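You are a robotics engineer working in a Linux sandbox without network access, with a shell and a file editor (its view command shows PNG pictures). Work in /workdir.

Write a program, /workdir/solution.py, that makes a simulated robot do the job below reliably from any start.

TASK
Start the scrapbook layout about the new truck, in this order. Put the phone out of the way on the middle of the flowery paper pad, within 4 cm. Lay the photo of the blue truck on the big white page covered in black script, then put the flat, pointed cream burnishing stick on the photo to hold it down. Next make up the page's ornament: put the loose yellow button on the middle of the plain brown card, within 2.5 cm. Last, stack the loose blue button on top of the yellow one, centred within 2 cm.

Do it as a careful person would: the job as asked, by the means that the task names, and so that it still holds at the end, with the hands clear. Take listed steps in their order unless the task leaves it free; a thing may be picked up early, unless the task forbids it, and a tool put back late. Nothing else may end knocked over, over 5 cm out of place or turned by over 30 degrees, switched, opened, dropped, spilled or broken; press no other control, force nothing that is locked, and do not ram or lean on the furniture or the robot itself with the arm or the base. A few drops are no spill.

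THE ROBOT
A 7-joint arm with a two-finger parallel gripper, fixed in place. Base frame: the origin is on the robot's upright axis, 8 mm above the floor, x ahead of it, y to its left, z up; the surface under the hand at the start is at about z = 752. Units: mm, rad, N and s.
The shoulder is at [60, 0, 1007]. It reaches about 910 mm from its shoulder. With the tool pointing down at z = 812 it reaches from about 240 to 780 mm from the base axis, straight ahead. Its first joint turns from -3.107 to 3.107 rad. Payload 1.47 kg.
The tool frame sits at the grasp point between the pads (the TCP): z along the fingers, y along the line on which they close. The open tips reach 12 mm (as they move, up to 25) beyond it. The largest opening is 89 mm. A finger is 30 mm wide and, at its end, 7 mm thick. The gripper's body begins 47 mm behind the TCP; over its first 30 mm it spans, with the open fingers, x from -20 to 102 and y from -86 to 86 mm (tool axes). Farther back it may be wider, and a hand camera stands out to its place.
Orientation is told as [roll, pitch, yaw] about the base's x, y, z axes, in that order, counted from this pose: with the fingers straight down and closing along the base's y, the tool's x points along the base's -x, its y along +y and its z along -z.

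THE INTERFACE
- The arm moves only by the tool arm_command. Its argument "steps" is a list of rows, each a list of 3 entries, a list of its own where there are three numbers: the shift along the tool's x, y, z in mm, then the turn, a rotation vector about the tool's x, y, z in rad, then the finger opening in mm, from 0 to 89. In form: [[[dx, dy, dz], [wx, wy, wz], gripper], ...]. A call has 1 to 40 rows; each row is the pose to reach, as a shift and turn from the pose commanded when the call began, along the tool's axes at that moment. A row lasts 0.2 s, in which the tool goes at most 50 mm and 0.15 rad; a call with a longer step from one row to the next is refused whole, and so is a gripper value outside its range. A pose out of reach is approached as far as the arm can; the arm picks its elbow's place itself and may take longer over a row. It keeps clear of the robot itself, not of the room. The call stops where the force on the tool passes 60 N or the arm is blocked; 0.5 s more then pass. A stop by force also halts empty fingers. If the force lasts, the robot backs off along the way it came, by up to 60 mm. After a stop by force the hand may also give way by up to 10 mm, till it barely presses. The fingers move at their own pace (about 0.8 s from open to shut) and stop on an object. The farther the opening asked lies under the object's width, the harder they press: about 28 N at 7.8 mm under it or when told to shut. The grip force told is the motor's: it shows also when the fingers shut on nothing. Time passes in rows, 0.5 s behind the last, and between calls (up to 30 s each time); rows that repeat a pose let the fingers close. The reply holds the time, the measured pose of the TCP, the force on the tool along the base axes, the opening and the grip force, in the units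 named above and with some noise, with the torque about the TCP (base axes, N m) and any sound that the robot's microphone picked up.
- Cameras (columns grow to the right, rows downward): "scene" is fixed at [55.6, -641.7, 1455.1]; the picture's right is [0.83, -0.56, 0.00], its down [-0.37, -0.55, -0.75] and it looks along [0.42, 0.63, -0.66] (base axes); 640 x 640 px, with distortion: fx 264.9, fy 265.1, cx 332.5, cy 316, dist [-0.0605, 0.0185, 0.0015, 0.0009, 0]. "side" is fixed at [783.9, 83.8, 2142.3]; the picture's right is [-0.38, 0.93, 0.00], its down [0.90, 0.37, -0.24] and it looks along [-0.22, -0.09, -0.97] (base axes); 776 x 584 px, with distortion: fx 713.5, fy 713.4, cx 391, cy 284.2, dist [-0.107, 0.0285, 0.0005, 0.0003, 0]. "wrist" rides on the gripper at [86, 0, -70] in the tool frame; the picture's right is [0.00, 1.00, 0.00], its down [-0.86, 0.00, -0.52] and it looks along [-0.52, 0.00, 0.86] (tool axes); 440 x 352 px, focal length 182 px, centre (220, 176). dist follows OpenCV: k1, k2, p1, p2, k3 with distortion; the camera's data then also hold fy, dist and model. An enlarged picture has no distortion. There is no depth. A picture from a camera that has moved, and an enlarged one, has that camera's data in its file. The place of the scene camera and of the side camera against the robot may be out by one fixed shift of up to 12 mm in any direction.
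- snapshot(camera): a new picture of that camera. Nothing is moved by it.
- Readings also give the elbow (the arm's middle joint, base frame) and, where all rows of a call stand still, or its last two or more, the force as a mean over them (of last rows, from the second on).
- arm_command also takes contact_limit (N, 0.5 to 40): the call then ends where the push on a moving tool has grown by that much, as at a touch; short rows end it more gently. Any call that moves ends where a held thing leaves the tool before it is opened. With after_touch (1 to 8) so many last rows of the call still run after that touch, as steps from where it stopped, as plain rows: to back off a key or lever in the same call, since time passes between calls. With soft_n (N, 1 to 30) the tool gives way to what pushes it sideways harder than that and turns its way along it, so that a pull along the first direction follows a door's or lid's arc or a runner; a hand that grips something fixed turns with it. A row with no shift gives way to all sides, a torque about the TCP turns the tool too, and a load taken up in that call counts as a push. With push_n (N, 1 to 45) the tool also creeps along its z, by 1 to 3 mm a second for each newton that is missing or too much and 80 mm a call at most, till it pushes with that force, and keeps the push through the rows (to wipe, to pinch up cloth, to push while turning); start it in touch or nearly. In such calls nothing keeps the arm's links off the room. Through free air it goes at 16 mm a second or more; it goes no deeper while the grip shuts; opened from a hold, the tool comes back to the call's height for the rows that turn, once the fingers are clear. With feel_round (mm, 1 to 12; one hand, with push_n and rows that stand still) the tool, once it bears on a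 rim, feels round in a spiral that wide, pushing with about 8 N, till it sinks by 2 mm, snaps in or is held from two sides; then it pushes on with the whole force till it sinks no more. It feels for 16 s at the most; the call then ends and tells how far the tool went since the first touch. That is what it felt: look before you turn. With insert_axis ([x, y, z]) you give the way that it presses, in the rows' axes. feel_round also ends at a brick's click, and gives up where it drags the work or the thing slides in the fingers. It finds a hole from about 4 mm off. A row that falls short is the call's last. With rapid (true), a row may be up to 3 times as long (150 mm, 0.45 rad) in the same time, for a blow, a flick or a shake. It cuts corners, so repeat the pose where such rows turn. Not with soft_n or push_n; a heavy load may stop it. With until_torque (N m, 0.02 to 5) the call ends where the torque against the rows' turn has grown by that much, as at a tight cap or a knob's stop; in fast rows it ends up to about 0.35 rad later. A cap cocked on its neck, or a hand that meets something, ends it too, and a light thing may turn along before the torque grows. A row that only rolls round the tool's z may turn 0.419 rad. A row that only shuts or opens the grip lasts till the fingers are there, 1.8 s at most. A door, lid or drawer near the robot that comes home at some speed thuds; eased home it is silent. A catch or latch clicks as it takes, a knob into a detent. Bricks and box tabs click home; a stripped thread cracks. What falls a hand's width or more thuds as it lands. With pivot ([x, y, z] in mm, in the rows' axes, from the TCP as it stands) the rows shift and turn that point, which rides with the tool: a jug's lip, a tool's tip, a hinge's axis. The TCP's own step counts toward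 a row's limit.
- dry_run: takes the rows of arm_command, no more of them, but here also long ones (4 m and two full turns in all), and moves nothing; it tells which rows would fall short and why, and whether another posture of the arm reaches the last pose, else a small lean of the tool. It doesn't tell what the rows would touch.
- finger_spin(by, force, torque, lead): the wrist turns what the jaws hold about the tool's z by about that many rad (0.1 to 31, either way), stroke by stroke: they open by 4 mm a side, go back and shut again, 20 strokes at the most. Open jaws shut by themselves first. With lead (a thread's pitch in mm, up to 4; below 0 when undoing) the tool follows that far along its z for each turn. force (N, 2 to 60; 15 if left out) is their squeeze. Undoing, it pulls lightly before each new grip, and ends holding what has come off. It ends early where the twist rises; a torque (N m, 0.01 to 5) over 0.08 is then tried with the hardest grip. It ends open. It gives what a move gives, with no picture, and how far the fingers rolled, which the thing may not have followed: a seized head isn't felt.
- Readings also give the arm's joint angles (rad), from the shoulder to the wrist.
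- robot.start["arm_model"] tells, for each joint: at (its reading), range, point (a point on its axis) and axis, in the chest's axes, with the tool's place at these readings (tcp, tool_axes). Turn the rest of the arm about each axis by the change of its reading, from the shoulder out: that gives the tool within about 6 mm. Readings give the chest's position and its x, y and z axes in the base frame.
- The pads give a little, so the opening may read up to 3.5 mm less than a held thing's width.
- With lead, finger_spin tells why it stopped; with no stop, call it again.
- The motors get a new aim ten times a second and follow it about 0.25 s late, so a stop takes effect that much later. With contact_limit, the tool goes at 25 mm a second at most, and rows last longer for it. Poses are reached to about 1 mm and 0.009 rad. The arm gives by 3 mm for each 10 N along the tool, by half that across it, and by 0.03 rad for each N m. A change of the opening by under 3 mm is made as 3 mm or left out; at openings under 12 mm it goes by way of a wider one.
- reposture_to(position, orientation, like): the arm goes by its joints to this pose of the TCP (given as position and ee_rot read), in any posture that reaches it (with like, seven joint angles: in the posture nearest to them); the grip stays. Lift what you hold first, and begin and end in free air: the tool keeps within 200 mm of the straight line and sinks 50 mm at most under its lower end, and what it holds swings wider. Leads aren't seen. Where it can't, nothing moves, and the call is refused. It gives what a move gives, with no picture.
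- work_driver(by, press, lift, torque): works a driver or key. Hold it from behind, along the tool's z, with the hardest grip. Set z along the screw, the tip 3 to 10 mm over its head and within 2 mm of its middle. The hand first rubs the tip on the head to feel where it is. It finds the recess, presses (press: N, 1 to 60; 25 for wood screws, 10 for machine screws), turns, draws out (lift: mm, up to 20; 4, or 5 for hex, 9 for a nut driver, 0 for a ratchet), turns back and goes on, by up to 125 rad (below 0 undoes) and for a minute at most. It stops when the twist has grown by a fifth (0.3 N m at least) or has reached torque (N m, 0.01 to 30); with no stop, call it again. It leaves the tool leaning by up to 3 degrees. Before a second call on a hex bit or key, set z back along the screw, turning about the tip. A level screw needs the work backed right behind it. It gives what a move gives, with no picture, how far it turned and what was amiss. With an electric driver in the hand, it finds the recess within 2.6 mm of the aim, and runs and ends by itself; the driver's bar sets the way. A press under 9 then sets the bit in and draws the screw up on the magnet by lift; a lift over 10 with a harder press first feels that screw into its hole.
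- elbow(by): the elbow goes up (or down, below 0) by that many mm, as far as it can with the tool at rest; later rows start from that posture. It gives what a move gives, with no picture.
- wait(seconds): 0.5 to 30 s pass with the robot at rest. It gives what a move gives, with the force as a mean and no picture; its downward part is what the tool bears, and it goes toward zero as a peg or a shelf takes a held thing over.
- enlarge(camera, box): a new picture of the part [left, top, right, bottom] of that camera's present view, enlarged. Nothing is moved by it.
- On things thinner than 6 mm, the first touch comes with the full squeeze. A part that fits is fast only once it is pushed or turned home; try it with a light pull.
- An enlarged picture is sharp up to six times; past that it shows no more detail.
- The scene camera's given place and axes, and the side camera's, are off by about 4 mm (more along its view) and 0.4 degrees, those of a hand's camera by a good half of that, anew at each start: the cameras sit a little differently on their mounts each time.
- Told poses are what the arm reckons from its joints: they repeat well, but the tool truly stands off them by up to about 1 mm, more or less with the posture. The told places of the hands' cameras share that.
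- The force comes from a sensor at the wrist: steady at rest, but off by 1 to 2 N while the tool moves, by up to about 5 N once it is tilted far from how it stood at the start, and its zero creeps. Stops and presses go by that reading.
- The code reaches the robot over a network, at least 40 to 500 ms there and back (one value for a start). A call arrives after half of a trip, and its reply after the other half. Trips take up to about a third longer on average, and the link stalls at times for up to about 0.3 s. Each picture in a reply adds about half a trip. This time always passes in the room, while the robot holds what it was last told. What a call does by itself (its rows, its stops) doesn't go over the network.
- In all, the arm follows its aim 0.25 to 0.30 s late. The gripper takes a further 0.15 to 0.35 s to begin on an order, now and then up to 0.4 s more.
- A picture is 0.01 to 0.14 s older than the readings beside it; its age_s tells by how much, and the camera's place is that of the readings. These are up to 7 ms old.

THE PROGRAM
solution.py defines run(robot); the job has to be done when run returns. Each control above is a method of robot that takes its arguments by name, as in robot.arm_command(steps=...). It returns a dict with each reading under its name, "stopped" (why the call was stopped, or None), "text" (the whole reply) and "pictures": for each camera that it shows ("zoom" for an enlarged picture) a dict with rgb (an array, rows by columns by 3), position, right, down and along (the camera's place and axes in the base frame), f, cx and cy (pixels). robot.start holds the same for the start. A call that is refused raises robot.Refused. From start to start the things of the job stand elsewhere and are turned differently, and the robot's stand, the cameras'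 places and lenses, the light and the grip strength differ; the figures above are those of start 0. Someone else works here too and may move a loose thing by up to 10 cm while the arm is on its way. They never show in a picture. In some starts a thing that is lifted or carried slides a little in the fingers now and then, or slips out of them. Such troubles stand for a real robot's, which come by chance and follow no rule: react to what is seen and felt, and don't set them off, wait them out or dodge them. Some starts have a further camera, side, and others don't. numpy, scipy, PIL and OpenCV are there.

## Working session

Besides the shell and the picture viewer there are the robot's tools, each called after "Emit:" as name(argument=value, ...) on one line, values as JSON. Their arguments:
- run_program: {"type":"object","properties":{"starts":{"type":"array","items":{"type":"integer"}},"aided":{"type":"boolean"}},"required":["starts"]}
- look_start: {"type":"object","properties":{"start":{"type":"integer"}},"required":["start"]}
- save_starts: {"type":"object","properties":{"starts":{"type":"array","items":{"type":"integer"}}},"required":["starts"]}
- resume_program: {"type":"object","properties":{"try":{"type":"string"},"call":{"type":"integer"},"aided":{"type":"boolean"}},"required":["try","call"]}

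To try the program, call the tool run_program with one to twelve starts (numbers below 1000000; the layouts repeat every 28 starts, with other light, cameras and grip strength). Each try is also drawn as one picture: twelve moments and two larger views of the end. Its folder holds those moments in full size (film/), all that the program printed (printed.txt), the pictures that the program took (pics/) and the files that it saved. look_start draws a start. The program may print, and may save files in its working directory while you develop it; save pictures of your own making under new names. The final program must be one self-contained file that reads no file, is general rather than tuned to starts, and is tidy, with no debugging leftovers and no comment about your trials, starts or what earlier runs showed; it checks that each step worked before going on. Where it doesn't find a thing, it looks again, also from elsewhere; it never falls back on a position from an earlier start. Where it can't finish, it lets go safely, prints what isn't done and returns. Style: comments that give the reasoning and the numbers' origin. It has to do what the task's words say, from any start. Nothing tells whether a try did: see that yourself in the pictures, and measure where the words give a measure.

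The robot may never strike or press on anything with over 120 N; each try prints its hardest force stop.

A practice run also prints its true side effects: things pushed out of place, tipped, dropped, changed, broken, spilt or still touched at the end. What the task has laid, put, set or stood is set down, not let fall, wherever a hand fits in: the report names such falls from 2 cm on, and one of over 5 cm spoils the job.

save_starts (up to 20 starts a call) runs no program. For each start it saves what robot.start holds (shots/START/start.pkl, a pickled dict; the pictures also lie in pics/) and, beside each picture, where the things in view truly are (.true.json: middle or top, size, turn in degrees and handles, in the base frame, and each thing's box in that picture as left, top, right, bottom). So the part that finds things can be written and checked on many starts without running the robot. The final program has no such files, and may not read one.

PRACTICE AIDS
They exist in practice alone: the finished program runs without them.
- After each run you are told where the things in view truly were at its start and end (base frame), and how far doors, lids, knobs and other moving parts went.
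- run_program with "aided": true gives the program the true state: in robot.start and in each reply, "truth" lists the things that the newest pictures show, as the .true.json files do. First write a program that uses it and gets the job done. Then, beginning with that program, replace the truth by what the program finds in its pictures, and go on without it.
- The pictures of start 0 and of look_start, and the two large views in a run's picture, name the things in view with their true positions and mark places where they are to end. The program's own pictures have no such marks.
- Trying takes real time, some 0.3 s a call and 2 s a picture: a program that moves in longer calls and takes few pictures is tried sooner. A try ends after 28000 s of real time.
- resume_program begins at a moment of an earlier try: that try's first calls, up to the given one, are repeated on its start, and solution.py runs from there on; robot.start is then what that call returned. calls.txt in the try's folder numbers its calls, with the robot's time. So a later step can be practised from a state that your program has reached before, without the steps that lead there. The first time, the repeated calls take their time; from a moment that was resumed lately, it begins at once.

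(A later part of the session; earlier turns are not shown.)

Emit:
run_program(starts=[101,102,103,104,106])

```text
start 101: the program ran to its end; ended at 335 s after 159 calls; force stops 0; side effects: none; picture: runs/051_start101/film.png
truly, at the start (base frame, mm): phone middle [636.0, -290.0, 776.0], turned -94.0 degrees; paper pad middle [786.0, 168.0, 773.0], turned -90.0 degrees; truck photo middle [529.0, -6.0, 781.0], its own corners [[455.0, 47.0, 781.0], [452.0, -55.0, 781.0], [604.0, -59.0, 781.0], [607.0, 43.0, 781.0]], 100% lying open; script scrapbook page middle [558.0, -248.0, 770.0], its own corners [[405.0, -96.0, 770.0], [406.0, -400.0, 770.0], [710.0, -400.0, 770.0], [710.0, -95.0, 770.0]], 100% lying open; paper burnisher middle [452.0, 69.0, 773.0], turned 2.0 degrees; button middle [699.0, -37.0, 772.0], turned -90.0 degrees; kraft card middle [430.0, 204.0, 770.0], its own corners [[378.0, 240.0, 770.0], [381.0, 164.0, 770.0], [483.0, 169.0, 770.0], [479.0, 245.0, 770.0]], 100% lying open; button middle [689.0, 33.0, 772.0], turned -90.0 degrees; pink dotted paper middle [593.0, 173.0, 771.0], its own corners [[510.0, 241.0, 771.0], [525.0, 89.0, 771.0], [677.0, 105.0, 771.0], [661.0, 256.0, 771.0]], 100% lying open; green sprig paper middle [599.0, 181.0, 770.0], its own corners [[522.0, 256.0, 770.0], [524.0, 104.0, 770.0], [676.0, 106.0, 770.0], [674.0, 258.0, 770.0]], 100% lying open; yellow check paper middle [605.0, 189.0, 770.0], its own corners [[535.0, 270.0, 770.0], [524.0, 118.0, 770.0], [675.0, 107.0, 770.0], [687.0, 259.0, 770.0]], 100% lying open; embossing crank middle [621.0, 363.0, 893.0], turned to 0.0 degrees (shut 0.0, open 1440.0); road trip stamp middle [381.0, 381.0, 783.0], turned -83.0 degrees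; love it stamp middle [381.0, 443.0, 783.0], turned -89.0 degrees
truly, at the end (base frame, mm): phone middle [781.0, 168.0, 782.0], turned -77.0 degrees; paper pad middle [786.0, 168.0, 773.0], turned -90.0 degrees; truck photo middle [554.0, -246.0, 770.0], its own corners [[480.0, -192.0, 770.0], [475.0, -293.0, 770.0], [628.0, -300.0, 770.0], [632.0, -199.0, 770.0]], 100% lying open; script scrapbook page middle [557.0, -248.0, 770.0], its own corners [[405.0, -96.0, 770.0], [405.0, -400.0, 770.0], [710.0, -400.0, 770.0], [710.0, -95.0, 770.0]], 100% lying open; paper burnisher middle [554.0, -244.0, 774.0], turned -25.0 degrees; button middle [428.0, 205.0, 772.0], turned -61.0 degrees; kraft card middle [430.0, 205.0, 770.0], its own corners [[377.0, 240.0, 770.0], [381.0, 164.0, 770.0], [482.0, 169.0, 770.0], [478.0, 246.0, 770.0]], 100% lying open; button middle [425.0, 205.0, 776.0], turned -45.0 degrees; road trip stamp middle [381.0, 381.0, 783.0], turned -83.0 degrees; pink dotted paper middle [593.0, 173.0, 771.0], its own corners [[510.0, 241.0, 771.0], [525.0, 89.0, 771.0], [677.0, 105.0, 771.0], [661.0, 256.0, 771.0]], 100% lying open; eraser middle [529.0, -5.0, 776.0], turned 1.0 degrees; green sprig paper middle [599.0, 181.0, 770.0], its own corners [[522.0, 256.0, 770.0], [524.0, 104.0, 770.0], [676.0, 106.0, 770.0], [674.0, 258.0, 770.0]], 100% lying open; yellow check paper middle [605.0, 189.0, 770.0], its own corners [[535.0, 270.0, 770.0], [524.0, 118.0, 770.0], [675.0, 107.0, 770.0], [687.0, 259.0, 770.0]], 100% lying open; embossing crank middle [621.0, 363.0, 893.0], turned to 0.0 degrees (shut 0.0, open 1440.0); love it stamp middle [381.0, 443.0, 783.0], turned -89.0 degrees; embossing folder's lid middle [515.0, 469.0, 808.0], turned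 to -0.0 degrees (shut 0.0, open 110.0)
truly, parts that move: embossing crank turns from 0 (shut) to 1440 (open) degrees: 0 at the start, 0 to 0 on the way, 0 at the end; paper pad's cover turns from 0 (shut) to 180 (open) degrees: -0 at the start, -0 to -0 on the way, -0 at the end; embossing folder's lid turns from 0 (shut) to 110 (open) degrees: -0 at the start, -0 to -0 on the way, -0 at the end; embossing folder slides from 0 (shut) to 200 (open) mm: 0 at the start, 0 to 0 on the way, 0 at the end; phone side key slides from 0 (shut) to 1 (open) mm: -0 at the start, -0 to -0 on the way, -0 at the end; volume down key slides from 0 (shut) to 1 (open) mm: -0 at the start, -0 to -0 on the way, -0 at the end; volume up key slides from 0 (shut) to 1 (open) mm: -0 at the start, -0 to -0 on the way, -0 at the end; punch lever turns from 0 (shut) to 12 (open) degrees: -0 at the start, -0 to -0 on the way, -0 at the end

start 102: the program ran to its end; ended at 334 s after 145 calls; force stops 0; side effects: none; picture: runs/051_start102/film.png
truly, at the start (base frame, mm): phone middle [611.0, -274.0, 773.0], turned 141.0 degrees; paper pad middle [792.0, 240.0, 770.0], turned 90.0 degrees; truck photo middle [447.0, 49.0, 778.0], its own corners [[372.0, 101.0, 778.0], [370.0, 0.0, 778.0], [522.0, -4.0, 778.0], [524.0, 98.0, 778.0]], 100% lying open; script scrapbook page middle [476.0, -193.0, 767.0], its own corners [[323.0, -41.0, 767.0], [325.0, -346.0, 767.0], [630.0, -344.0, 767.0], [628.0, -39.0, 767.0]], 100% lying open; paper burnisher middle [281.0, 38.0, 770.0], turned -97.0 degrees; button middle [421.0, -17.0, 769.0], turned 101.0 degrees; kraft card middle [347.0, 259.0, 767.0], its own corners [[294.0, 294.0, 767.0], [298.0, 218.0,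 767.0], [400.0, 224.0, 767.0], [396.0, 300.0, 767.0]], 100% lying open; button middle [652.0, 126.0, 769.0], turned -136.0 degrees; road trip stamp middle [297.0, 435.0, 780.0], turned -83.0 degrees; embossing crank middle [537.0, 418.0, 890.0], turned to 0.0 degrees (shut 0.0, open 1440.0); pink dotted paper middle [510.0, 228.0, 768.0], its own corners [[426.0, 296.0, 768.0], [442.0, 144.0, 768.0], [594.0, 160.0, 768.0], [578.0, 312.0, 768.0]], 100% lying open; green sprig paper middle [516.0, 236.0, 767.0], its own corners [[438.0, 311.0, 767.0], [441.0, 158.0, 767.0], [593.0, 161.0, 767.0], [591.0, 313.0, 767.0]], 100% lying open; yellow check paper middle [522.0, 244.0, 767.0], its own corners [[451.0, 325.0, 767.0], [441.0, 173.0, 767.0], [593.0, 163.0, 767.0], [603.0, 315.0, 767.0]], 100% lying open; love it stamp middle [297.0, 497.0, 780.0], turned -89.0 degrees; embossing folder's lid middle [431.0, 524.0, 805.0], turned to -0.0 degrees (shut 0.0, open 110.0); embossing folder middle [434.0, 524.0, 800.0], slid to 0.0 (shut 0.0, open 200.0)
truly, at the end (base frame, mm): phone middle [793.0, 241.0, 779.0], turned 108.0 degrees; paper pad middle [792.0, 240.0, 770.0], turned 90.0 degrees; truck photo middle [477.0, -191.0, 767.0], its own corners [[402.0, -138.0, 767.0], [399.0, -240.0, 767.0], [552.0, -244.0, 767.0], [555.0, -143.0, 767.0]], 100% lying open; script scrapbook page middle [477.0, -193.0, 767.0], its own corners [[323.0, -42.0, 767.0], [325.0, -346.0, 767.0], [630.0, -345.0, 767.0], [628.0, -40.0, 767.0]], 100% lying open; paper burnisher middle [477.0, -191.0, 771.0], turned 155.0 degrees; button middle [347.0, 258.0, 769.0], turned -127.0 degrees; kraft card middle [348.0, 259.0, 767.0], its own corners [[296.0, 295.0, 767.0], [299.0, 218.0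, 767.0], [400.0, 223.0, 767.0], [397.0, 299.0, 767.0]], 100% lying open; button middle [345.0, 258.0, 773.0], turned -109.0 degrees; road trip stamp middle [297.0, 435.0, 780.0], turned -83.0 degrees; eraser middle [447.0, 49.0, 773.0], turned 0.0 degrees; pink dotted paper middle [510.0, 228.0, 768.0], its own corners [[426.0, 296.0, 768.0], [442.0, 144.0, 768.0], [594.0, 160.0, 768.0], [578.0, 312.0, 768.0]], 100% lying open; green sprig paper middle [516.0, 236.0, 767.0], its own corners [[438.0, 311.0, 767.0], [441.0, 158.0, 767.0], [593.0, 161.0, 767.0], [591.0, 313.0, 767.0]], 100% lying open; yellow check paper middle [522.0, 244.0, 767.0], its own corners [[451.0, 325.0, 767.0], [441.0, 173.0, 767.0], [593.0, 163.0, 767.0], [603.0, 315.0, 767.0]], 100% lying open; embossing crank middle [537.0, 418.0, 890.0], turned to 0.0 degrees (shut 0.0, open 1440.0); love it stamp middle [297.0, 497.0, 780.0], turned -89.0 degrees; embossing folder's lid middle [431.0, 524.0, 805.0], turned to -0.0 degrees (shut 0.0, open 110.0)
truly, parts that move: embossing crank turns from 0 (shut) to 1440 (open) degrees: 0 at the start, 0 to 0 on the way, 0 at the end; embossing folder's lid turns from 0 (shut) to 110 (open) degrees: -0 at the start, -0 to -0 on the way, -0 at the end; embossing folder slides from 0 (shut) to 200 (open) mm: 0 at the start, 0 to 0 on the way, 0 at the end; paper pad's cover turns from 0 (shut) to 180 (open) degrees: -0 at the start, -0 to -0 on the way, -0 at the end; phone side key slides from 0 (shut) to 1 (open) mm: -0 at the start, -0 to -0 on the way, -0 at the end; punch lever turns from 0 (shut) to 12 (open) degrees: -0 at the start, -0 to -0 on the way, -0 at the end

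start 103: the program ran to its end; ended at 385 s after 145 calls; force stops 0; side effects: none; picture: runs/051_start103/film.png
truly, at the start (base frame, mm): phone middle [341.0, -74.0, 772.0], turned 8.0 degrees; paper pad middle [707.0, 368.0, 769.0], turned -150.0 degrees; truck photo middle [425.0, 166.0, 777.0], its own corners [[345.0, 210.0, 777.0], [354.0, 109.0, 777.0], [506.0, 122.0, 777.0], [497.0, 223.0, 777.0]], 100% lying open; script scrapbook page middle [481.0, -71.0, 766.0], its own corners [[312.0, 63.0, 766.0], [347.0, -240.0, 766.0], [650.0, -205.0, 766.0], [615.0, 98.0, 766.0]], 100% lying open; paper burnisher middle [414.0, 99.0, 769.0], turned 12.0 degrees; button middle [551.0, 123.0, 768.0], turned -97.0 degrees; kraft card middle [303.0, 364.0, 766.0], its own corners [[247.0, 393.0, 766.0], [259.0, 318.0, 766.0], [359.0, 334.0, 766.0], [347.0, 410.0, 766.0]], 100% lying open; button middle [361.0, 279.0, 768.0], turned 171.0 degrees; embossing crank middle [474.0, 543.0, 889.0], turned to 0.0 degrees (shut 0.0, open 1440.0); road trip stamp middle [234.0, 533.0, 779.0], turned -77.0 degrees; love it stamp middle [227.0, 595.0, 779.0], turned -83.0 degrees; pink dotted paper middle [468.0, 351.0, 767.0], its own corners [[378.0, 409.0, 767.0], [410.0, 260.0, 767.0], [559.0, 293.0, 767.0], [526.0, 442.0, 767.0]], 100% lying open; green sprig paper middle [473.0, 359.0, 767.0], its own corners [[388.0, 425.0, 767.0], [407.0, 274.0, 767.0], [559.0, 294.0, 767.0], [539.0, 445.0, 767.0]], 100% lying open; yellow check paper middle [478.0, 368.0, 766.0], its own corners [[399.0, 441.0, 766.0], [405.0, 289.0, 766.0], [558.0, 295.0, 766.0], [552.0, 447.0, 766.0]], 100% lying open; embossing folder's lid middle [357.0, 636.0, 804.0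], turned to -0.0 degrees (shut 0.0, open 110.0); embossing folder middle [360.0, 637.0, 799.0], slid to 0.0 (shut 0.0, open 200.0)
truly, at the end (base frame, mm): phone middle [707.0, 367.0, 778.0], turned 120.0 degrees; paper pad middle [707.0, 368.0, 769.0], turned -150.0 degrees; truck photo middle [486.0, -77.0, 767.0], its own corners [[406.0, -34.0, 767.0], [415.0, -135.0, 767.0], [567.0, -121.0, 767.0], [557.0, -20.0, 767.0]], 100% lying open; script scrapbook page middle [482.0, -72.0, 766.0], its own corners [[313.0, 63.0, 766.0], [347.0, -240.0, 766.0], [650.0, -206.0, 766.0], [616.0, 97.0, 766.0]], 100% lying open; paper burnisher middle [481.0, -75.0, 770.0], turned -18.0 degrees; button middle [300.0, 361.0, 768.0], turned -117.0 degrees; kraft card middle [303.0, 364.0, 766.0], its own corners [[247.0, 395.0, 766.0], [258.0, 319.0, 766.0], [359.0, 334.0, 766.0], [348.0, 409.0, 766.0]], 100% lying open; button middle [299.0, 360.0, 772.0], turned -177.0 degrees; eraser middle [425.0, 167.0, 772.0], turned 6.0 degrees; pink dotted paper middle [468.0, 351.0, 767.0], its own corners [[378.0, 409.0, 767.0], [410.0, 260.0, 767.0], [559.0, 293.0, 767.0], [526.0, 442.0, 767.0]], 100% lying open; road trip stamp middle [234.0, 533.0, 779.0], turned -77.0 degrees; green sprig paper middle [473.0, 359.0, 767.0], its own corners [[388.0, 425.0, 767.0], [407.0, 274.0, 767.0], [559.0, 294.0, 767.0], [539.0, 445.0, 767.0]], 100% lying open; yellow check paper middle [478.0, 368.0, 766.0], its own corners [[399.0, 441.0, 766.0], [405.0, 289.0, 766.0], [558.0, 295.0, 766.0], [552.0, 447.0, 766.0]], 100% lying open; embossing crank middle [474.0, 543.0, 889.0], turned to 0.0 degrees (shut 0.0, open 1440.0); love it stamp middle [227.0, 595.0, 779.0], turned -83.0 degrees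; embossing folder's lid middle [357.0, 636.0, 804.0], turned to -0.0 degrees (shut 0.0, open 110.0)
truly, parts that move: embossing crank turns from 0 (shut) to 1440 (open) degrees: 0 at the start, 0 to 0 on the way, 0 at the end; embossing folder's lid turns from 0 (shut) to 110 (open) degrees: -0 at the start, -0 to -0 on the way, -0 at the end; embossing folder slides from 0 (shut) to 200 (open) mm: 0 at the start, 0 to 0 on the way, 0 at the end; phone side key slides from 0 (shut) to 1 (open) mm: -0 at the start, -0 to -0 on the way, -0 at the end; paper pad's cover turns from 0 (shut) to 180 (open) degrees: -0 at the start, -0 to -0 on the way, -0 at the end; punch lever turns from 0 (shut) to 12 (open) degrees: -0 at the start, -0 to -0 on the way, -0 at the end

start 104: the program ran to its end; ended at 376 s after 160 calls; force stops 0; side effects: none; picture: runs/051_start104/film.png
truly, at the start (base frame, mm): phone middle [544.0, -227.0, 759.0], turned -97.0 degrees; paper pad middle [717.0, 222.0, 756.0], turned -93.0 degrees; truck photo middle [452.0, 62.0, 765.0], its own corners [[380.0, 118.0, 764.0], [372.0, 17.0, 764.0], [524.0, 5.0, 764.0], [532.0, 106.0, 764.0]], 100% lying open; script scrapbook page middle [468.0, -181.0, 753.0], its own corners [[323.0, -21.0, 753.0], [308.0, -325.0, 753.0], [612.0, -341.0, 753.0], [628.0, -37.0, 753.0]], 100% lying open; paper burnisher middle [378.0, 141.0, 756.0], turned -1.0 degrees; button middle [620.0, 22.0, 755.0], turned -93.0 degrees; kraft card middle [364.0, 277.0, 753.0], its own corners [[314.0, 316.0, 753.0], [313.0, 239.0, 753.0], [415.0, 239.0, 753.0], [415.0, 315.0, 753.0]], 100% lying open; button middle [614.0, 93.0, 755.0], turned -93.0 degrees; embossing crank middle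 [563.0, 425.0, 876.0], turned to 0.0 degrees (shut 0.0, open 1440.0); road trip stamp middle [324.0, 456.0, 766.0], turned -86.0 degrees; pink dotted paper middle [525.0, 237.0, 754.0], its own corners [[445.0, 309.0, 754.0], [453.0, 157.0, 754.0], [605.0, 164.0, 754.0], [598.0, 317.0, 754.0]], 100% lying open; green sprig paper middle [532.0, 245.0, 754.0], its own corners [[458.0, 324.0, 754.0], [452.0, 171.0, 754.0], [605.0, 165.0, 754.0], [611.0, 318.0, 754.0]], 100% lying open; yellow check paper middle [538.0, 252.0, 753.0], its own corners [[472.0, 337.0, 753.0], [453.0, 186.0, 753.0], [604.0, 167.0, 753.0], [623.0, 318.0, 753.0]], 100% lying open; embossing folder's lid middle [463.0, 537.0, 791.0], turned to -0.0 degrees (shut 0.0, open 110.0); love it stamp middle [328.0, 518.0, 766.0], turned -92.0 degrees; embossing folder middle [466.0, 537.0, 786.0], slid to 0.0 (shut 0.0, open 200.0)
truly, at the end (base frame, mm): phone middle [716.0, 221.0, 765.0], turned -72.0 degrees; paper pad middle [717.0, 222.0, 756.0], turned -93.0 degrees; truck photo middle [467.0, -182.0, 754.0], its own corners [[395.0, -125.0, 754.0], [387.0, -227.0, 754.0], [539.0, -240.0, 754.0], [547.0, -138.0, 754.0]], 100% lying open; script scrapbook page middle [468.0, -181.0, 753.0], its own corners [[324.0, -21.0, 753.0], [308.0, -325.0, 753.0], [613.0, -341.0, 753.0], [628.0, -36.0, 753.0]], 100% lying open; paper burnisher middle [466.0, -182.0, 757.0], turned -28.0 degrees; button middle [363.0, 275.0, 755.0], turned -51.0 degrees; kraft card middle [364.0, 278.0, 753.0], its own corners [[313.0, 316.0, 753.0], [313.0, 240.0, 753.0], [415.0, 240.0, 753.0], [415.0, 316.0, 753.0]], 100% lying open; button middle [364.0, 275.0, 759.0], turned -55.0 degrees; eraser middle [452.0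, 62.0, 759.0], turned -3.0 degrees; pink dotted paper middle [525.0, 237.0, 754.0], its own corners [[445.0, 309.0, 754.0], [453.0, 157.0, 754.0], [605.0, 164.0, 754.0], [598.0, 317.0, 754.0]], 100% lying open; road trip stamp middle [324.0, 456.0, 766.0], turned -86.0 degrees; green sprig paper middle [532.0, 245.0, 754.0], its own corners [[458.0, 324.0, 754.0], [452.0, 171.0, 754.0], [605.0, 165.0, 754.0], [611.0, 318.0, 754.0]], 100% lying open; yellow check paper middle [538.0, 252.0, 753.0], its own corners [[472.0, 337.0, 753.0], [453.0, 186.0, 753.0], [604.0, 167.0, 753.0], [623.0, 318.0, 753.0]], 100% lying open; embossing crank middle [563.0, 425.0, 876.0], turned to 0.0 degrees (shut 0.0, open 1440.0); love it stamp middle [328.0, 518.0, 766.0], turned -92.0 degrees; embossing folder's lid middle [463.0, 537.0, 791.0], turned to -0.0 degrees (shut 0.0, open 110.0)
truly, parts that move: embossing crank turns from 0 (shut) to 1440 (open) degrees: 0 at the start, 0 to 0 on the way, 0 at the end; embossing folder's lid turns from 0 (shut) to 110 (open) degrees: -0 at the start, -0 to -0 on the way, -0 at the end; embossing folder slides from 0 (shut) to 200 (open) mm: 0 at the start, 0 to 0 on the way, 0 at the end; paper pad's cover turns from 0 (shut) to 180 (open) degrees: -0 at the start, -0 to -0 on the way, -0 at the end; phone side key slides from 0 (shut) to 1 (open) mm: -0 at the start, -0 to -0 on the way, -0 at the end; volume down key slides from 0 (shut) to 1 (open) mm: -0 at the start, -0 to -0 on the way, -0 at the end; volume up key slides from 0 (shut) to 1 (open) mm: -0 at the start, -0 to -0 on the way, -0 at the end; punch lever turns from 0 (shut) to 12 (open) degrees: -0 at the start, -0 to -0 on the way, -0 at the end

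start 106: the program ran to its end; ended at 334 s after 151 calls; force stops 0; side effects: none; picture: runs/051_start106/film.png
truly, at the start (base frame, mm): phone middle [518.0, -383.0, 761.0], turned -100.0 degrees; paper pad middle [711.0, 58.0, 758.0], turned -96.0 degrees; truck photo middle [439.0, -90.0, 766.0], its own corners [[369.0, -31.0, 766.0], [357.0, -132.0, 766.0], [508.0, -150.0, 766.0], [521.0, -49.0, 766.0]], 100% lying open; script scrapbook page middle [444.0, -334.0, 755.0], its own corners [[306.0, -168.0, 755.0], [278.0, -471.0, 755.0], [581.0, -500.0, 755.0], [610.0, -196.0, 755.0]], 100% lying open; paper burnisher middle [369.0, -8.0, 758.0], turned -4.0 degrees; button middle [605.0, -137.0, 757.0], turned -96.0 degrees; kraft card middle [360.0, 129.0, 755.0], its own corners [[311.0, 169.0, 755.0], [308.0, 93.0, 755.0], [409.0, 88.0, 755.0], [413.0, 164.0, 755.0]], 100% lying open; button middle [602.0, -67.0, 757.0], turned -96.0 degrees; pink dotted paper middle [519.0, 81.0, 756.0], its own corners [[443.0, 157.0, 756.0], [443.0, 5.0, 756.0], [596.0, 6.0, 756.0], [595.0, 158.0, 756.0]], 100% lying open; green sprig paper middle [526.0, 89.0, 755.0], its own corners [[456.0, 171.0, 755.0], [444.0, 19.0, 755.0], [596.0, 6.0, 755.0], [608.0, 158.0, 755.0]], 100% lying open; embossing crank middle [565.0, 268.0, 878.0], turned to 0.0 degrees (shut 0.0, open 1440.0); yellow check paper middle [533.0, 96.0, 755.0], its own corners [[471.0, 184.0, 755.0], [445.0, 34.0, 755.0], [595.0, 8.0, 755.0], [621.0, 158.0, 755.0]], 100% lying open; paper pad's cover middle [709.0, 58.0, 761.0], turned to -0.0 degrees (shut 0.0, open 180.0); teal dotted pad sheet middle [710.0, 58.0, 759.0], its own corners [[642.0, 142.0, 759.0], [627.0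, -10.0, 759.0], [777.0, -25.0, 759.0], [792.0, 126.0, 759.0]], 100% lying open; blank gift tag middle [645.0, 215.0, 755.0], its own corners [[676.0, 235.0, 755.0], [608.0, 242.0, 755.0], [603.0, 197.0, 755.0], [672.0, 190.0, 755.0]], 100% lying open; road trip stamp middle [328.0, 309.0, 768.0], turned -89.0 degrees
truly, at the end (base frame, mm): phone middle [708.0, 60.0, 767.0], turned -85.0 degrees; paper pad middle [711.0, 58.0, 758.0], turned -96.0 degrees; truck photo middle [446.0, -336.0, 755.0], its own corners [[378.0, -275.0, 755.0], [364.0, -375.0, 755.0], [514.0, -397.0, 755.0], [529.0, -297.0, 755.0]], 100% lying open; script scrapbook page middle [444.0, -333.0, 755.0], its own corners [[306.0, -167.0, 755.0], [277.0, -470.0, 755.0], [581.0, -499.0, 755.0], [610.0, -195.0, 755.0]], 100% lying open; paper burnisher middle [447.0, -335.0, 759.0], turned -31.0 degrees; button middle [355.0, 127.0, 757.0], turned -56.0 degrees; kraft card middle [361.0, 128.0, 755.0], its own corners [[312.0, 168.0, 755.0], [309.0, 92.0, 755.0], [410.0, 88.0, 755.0], [413.0, 164.0, 755.0]], 100% lying open; button middle [355.0, 127.0, 761.0], turned -73.0 degrees; road trip stamp middle [328.0, 309.0, 768.0], turned -89.0 degrees; pink dotted paper middle [519.0, 81.0, 756.0], its own corners [[443.0, 157.0, 756.0], [443.0, 5.0, 756.0], [596.0, 6.0, 756.0], [595.0, 158.0, 756.0]], 100% lying open; eraser middle [439.0, -89.0, 761.0], turned -4.0 degrees; green sprig paper middle [526.0, 89.0, 755.0], its own corners [[456.0, 171.0, 755.0], [444.0, 19.0, 755.0], [596.0, 6.0, 755.0], [608.0, 158.0, 755.0]], 100% lying open; yellow check paper middle [533.0, 96.0, 755.0], its own corners [[471.0, 184.0, 755.0], [445.0, 34.0, 755.0], [595.0, 8.0, 755.0], [621.0, 158.0, 755.0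]], 100% lying open; embossing crank middle [565.0, 268.0, 878.0], turned to 0.0 degrees (shut 0.0, open 1440.0); love it stamp middle [334.0, 370.0, 768.0], turned -95.0 degrees; embossing folder's lid middle [470.0, 383.0, 793.0], turned to -0.0 degrees (shut 0.0, open 110.0)
truly, parts that move: embossing crank turns from 0 (shut) to 1440 (open) degrees: 0 at the start, 0 to 0 on the way, 0 at the end; paper pad's cover turns from 0 (shut) to 180 (open) degrees: -0 at the start, -0 to -0 on the way, -0 at the end; punch lever turns from 0 (shut) to 12 (open) degrees: -0 at the start, -0 to -0 on the way, -0 at the end; embossing folder's lid turns from 0 (shut) to 110 (open) degrees: -0 at the start, -0 to -0 on the way, -0 at the end; embossing folder slides from 0 (shut) to 200 (open) mm: 0 at the start, 0 to 0 on the way, 0 at the end; phone side key slides from 0 (shut) to 1 (open) mm: -0 at the start, -0 to -0 on the way, -0 at the end; volume down key slides from 0 (shut) to 1 (open) mm: -0 at the start, -0 to -0 on the way, -0 at the end; volume up key slides from 0 (shut) to 1 (open) mm: -0 at the start, -0 to -0 on the way, -0 at the end
```

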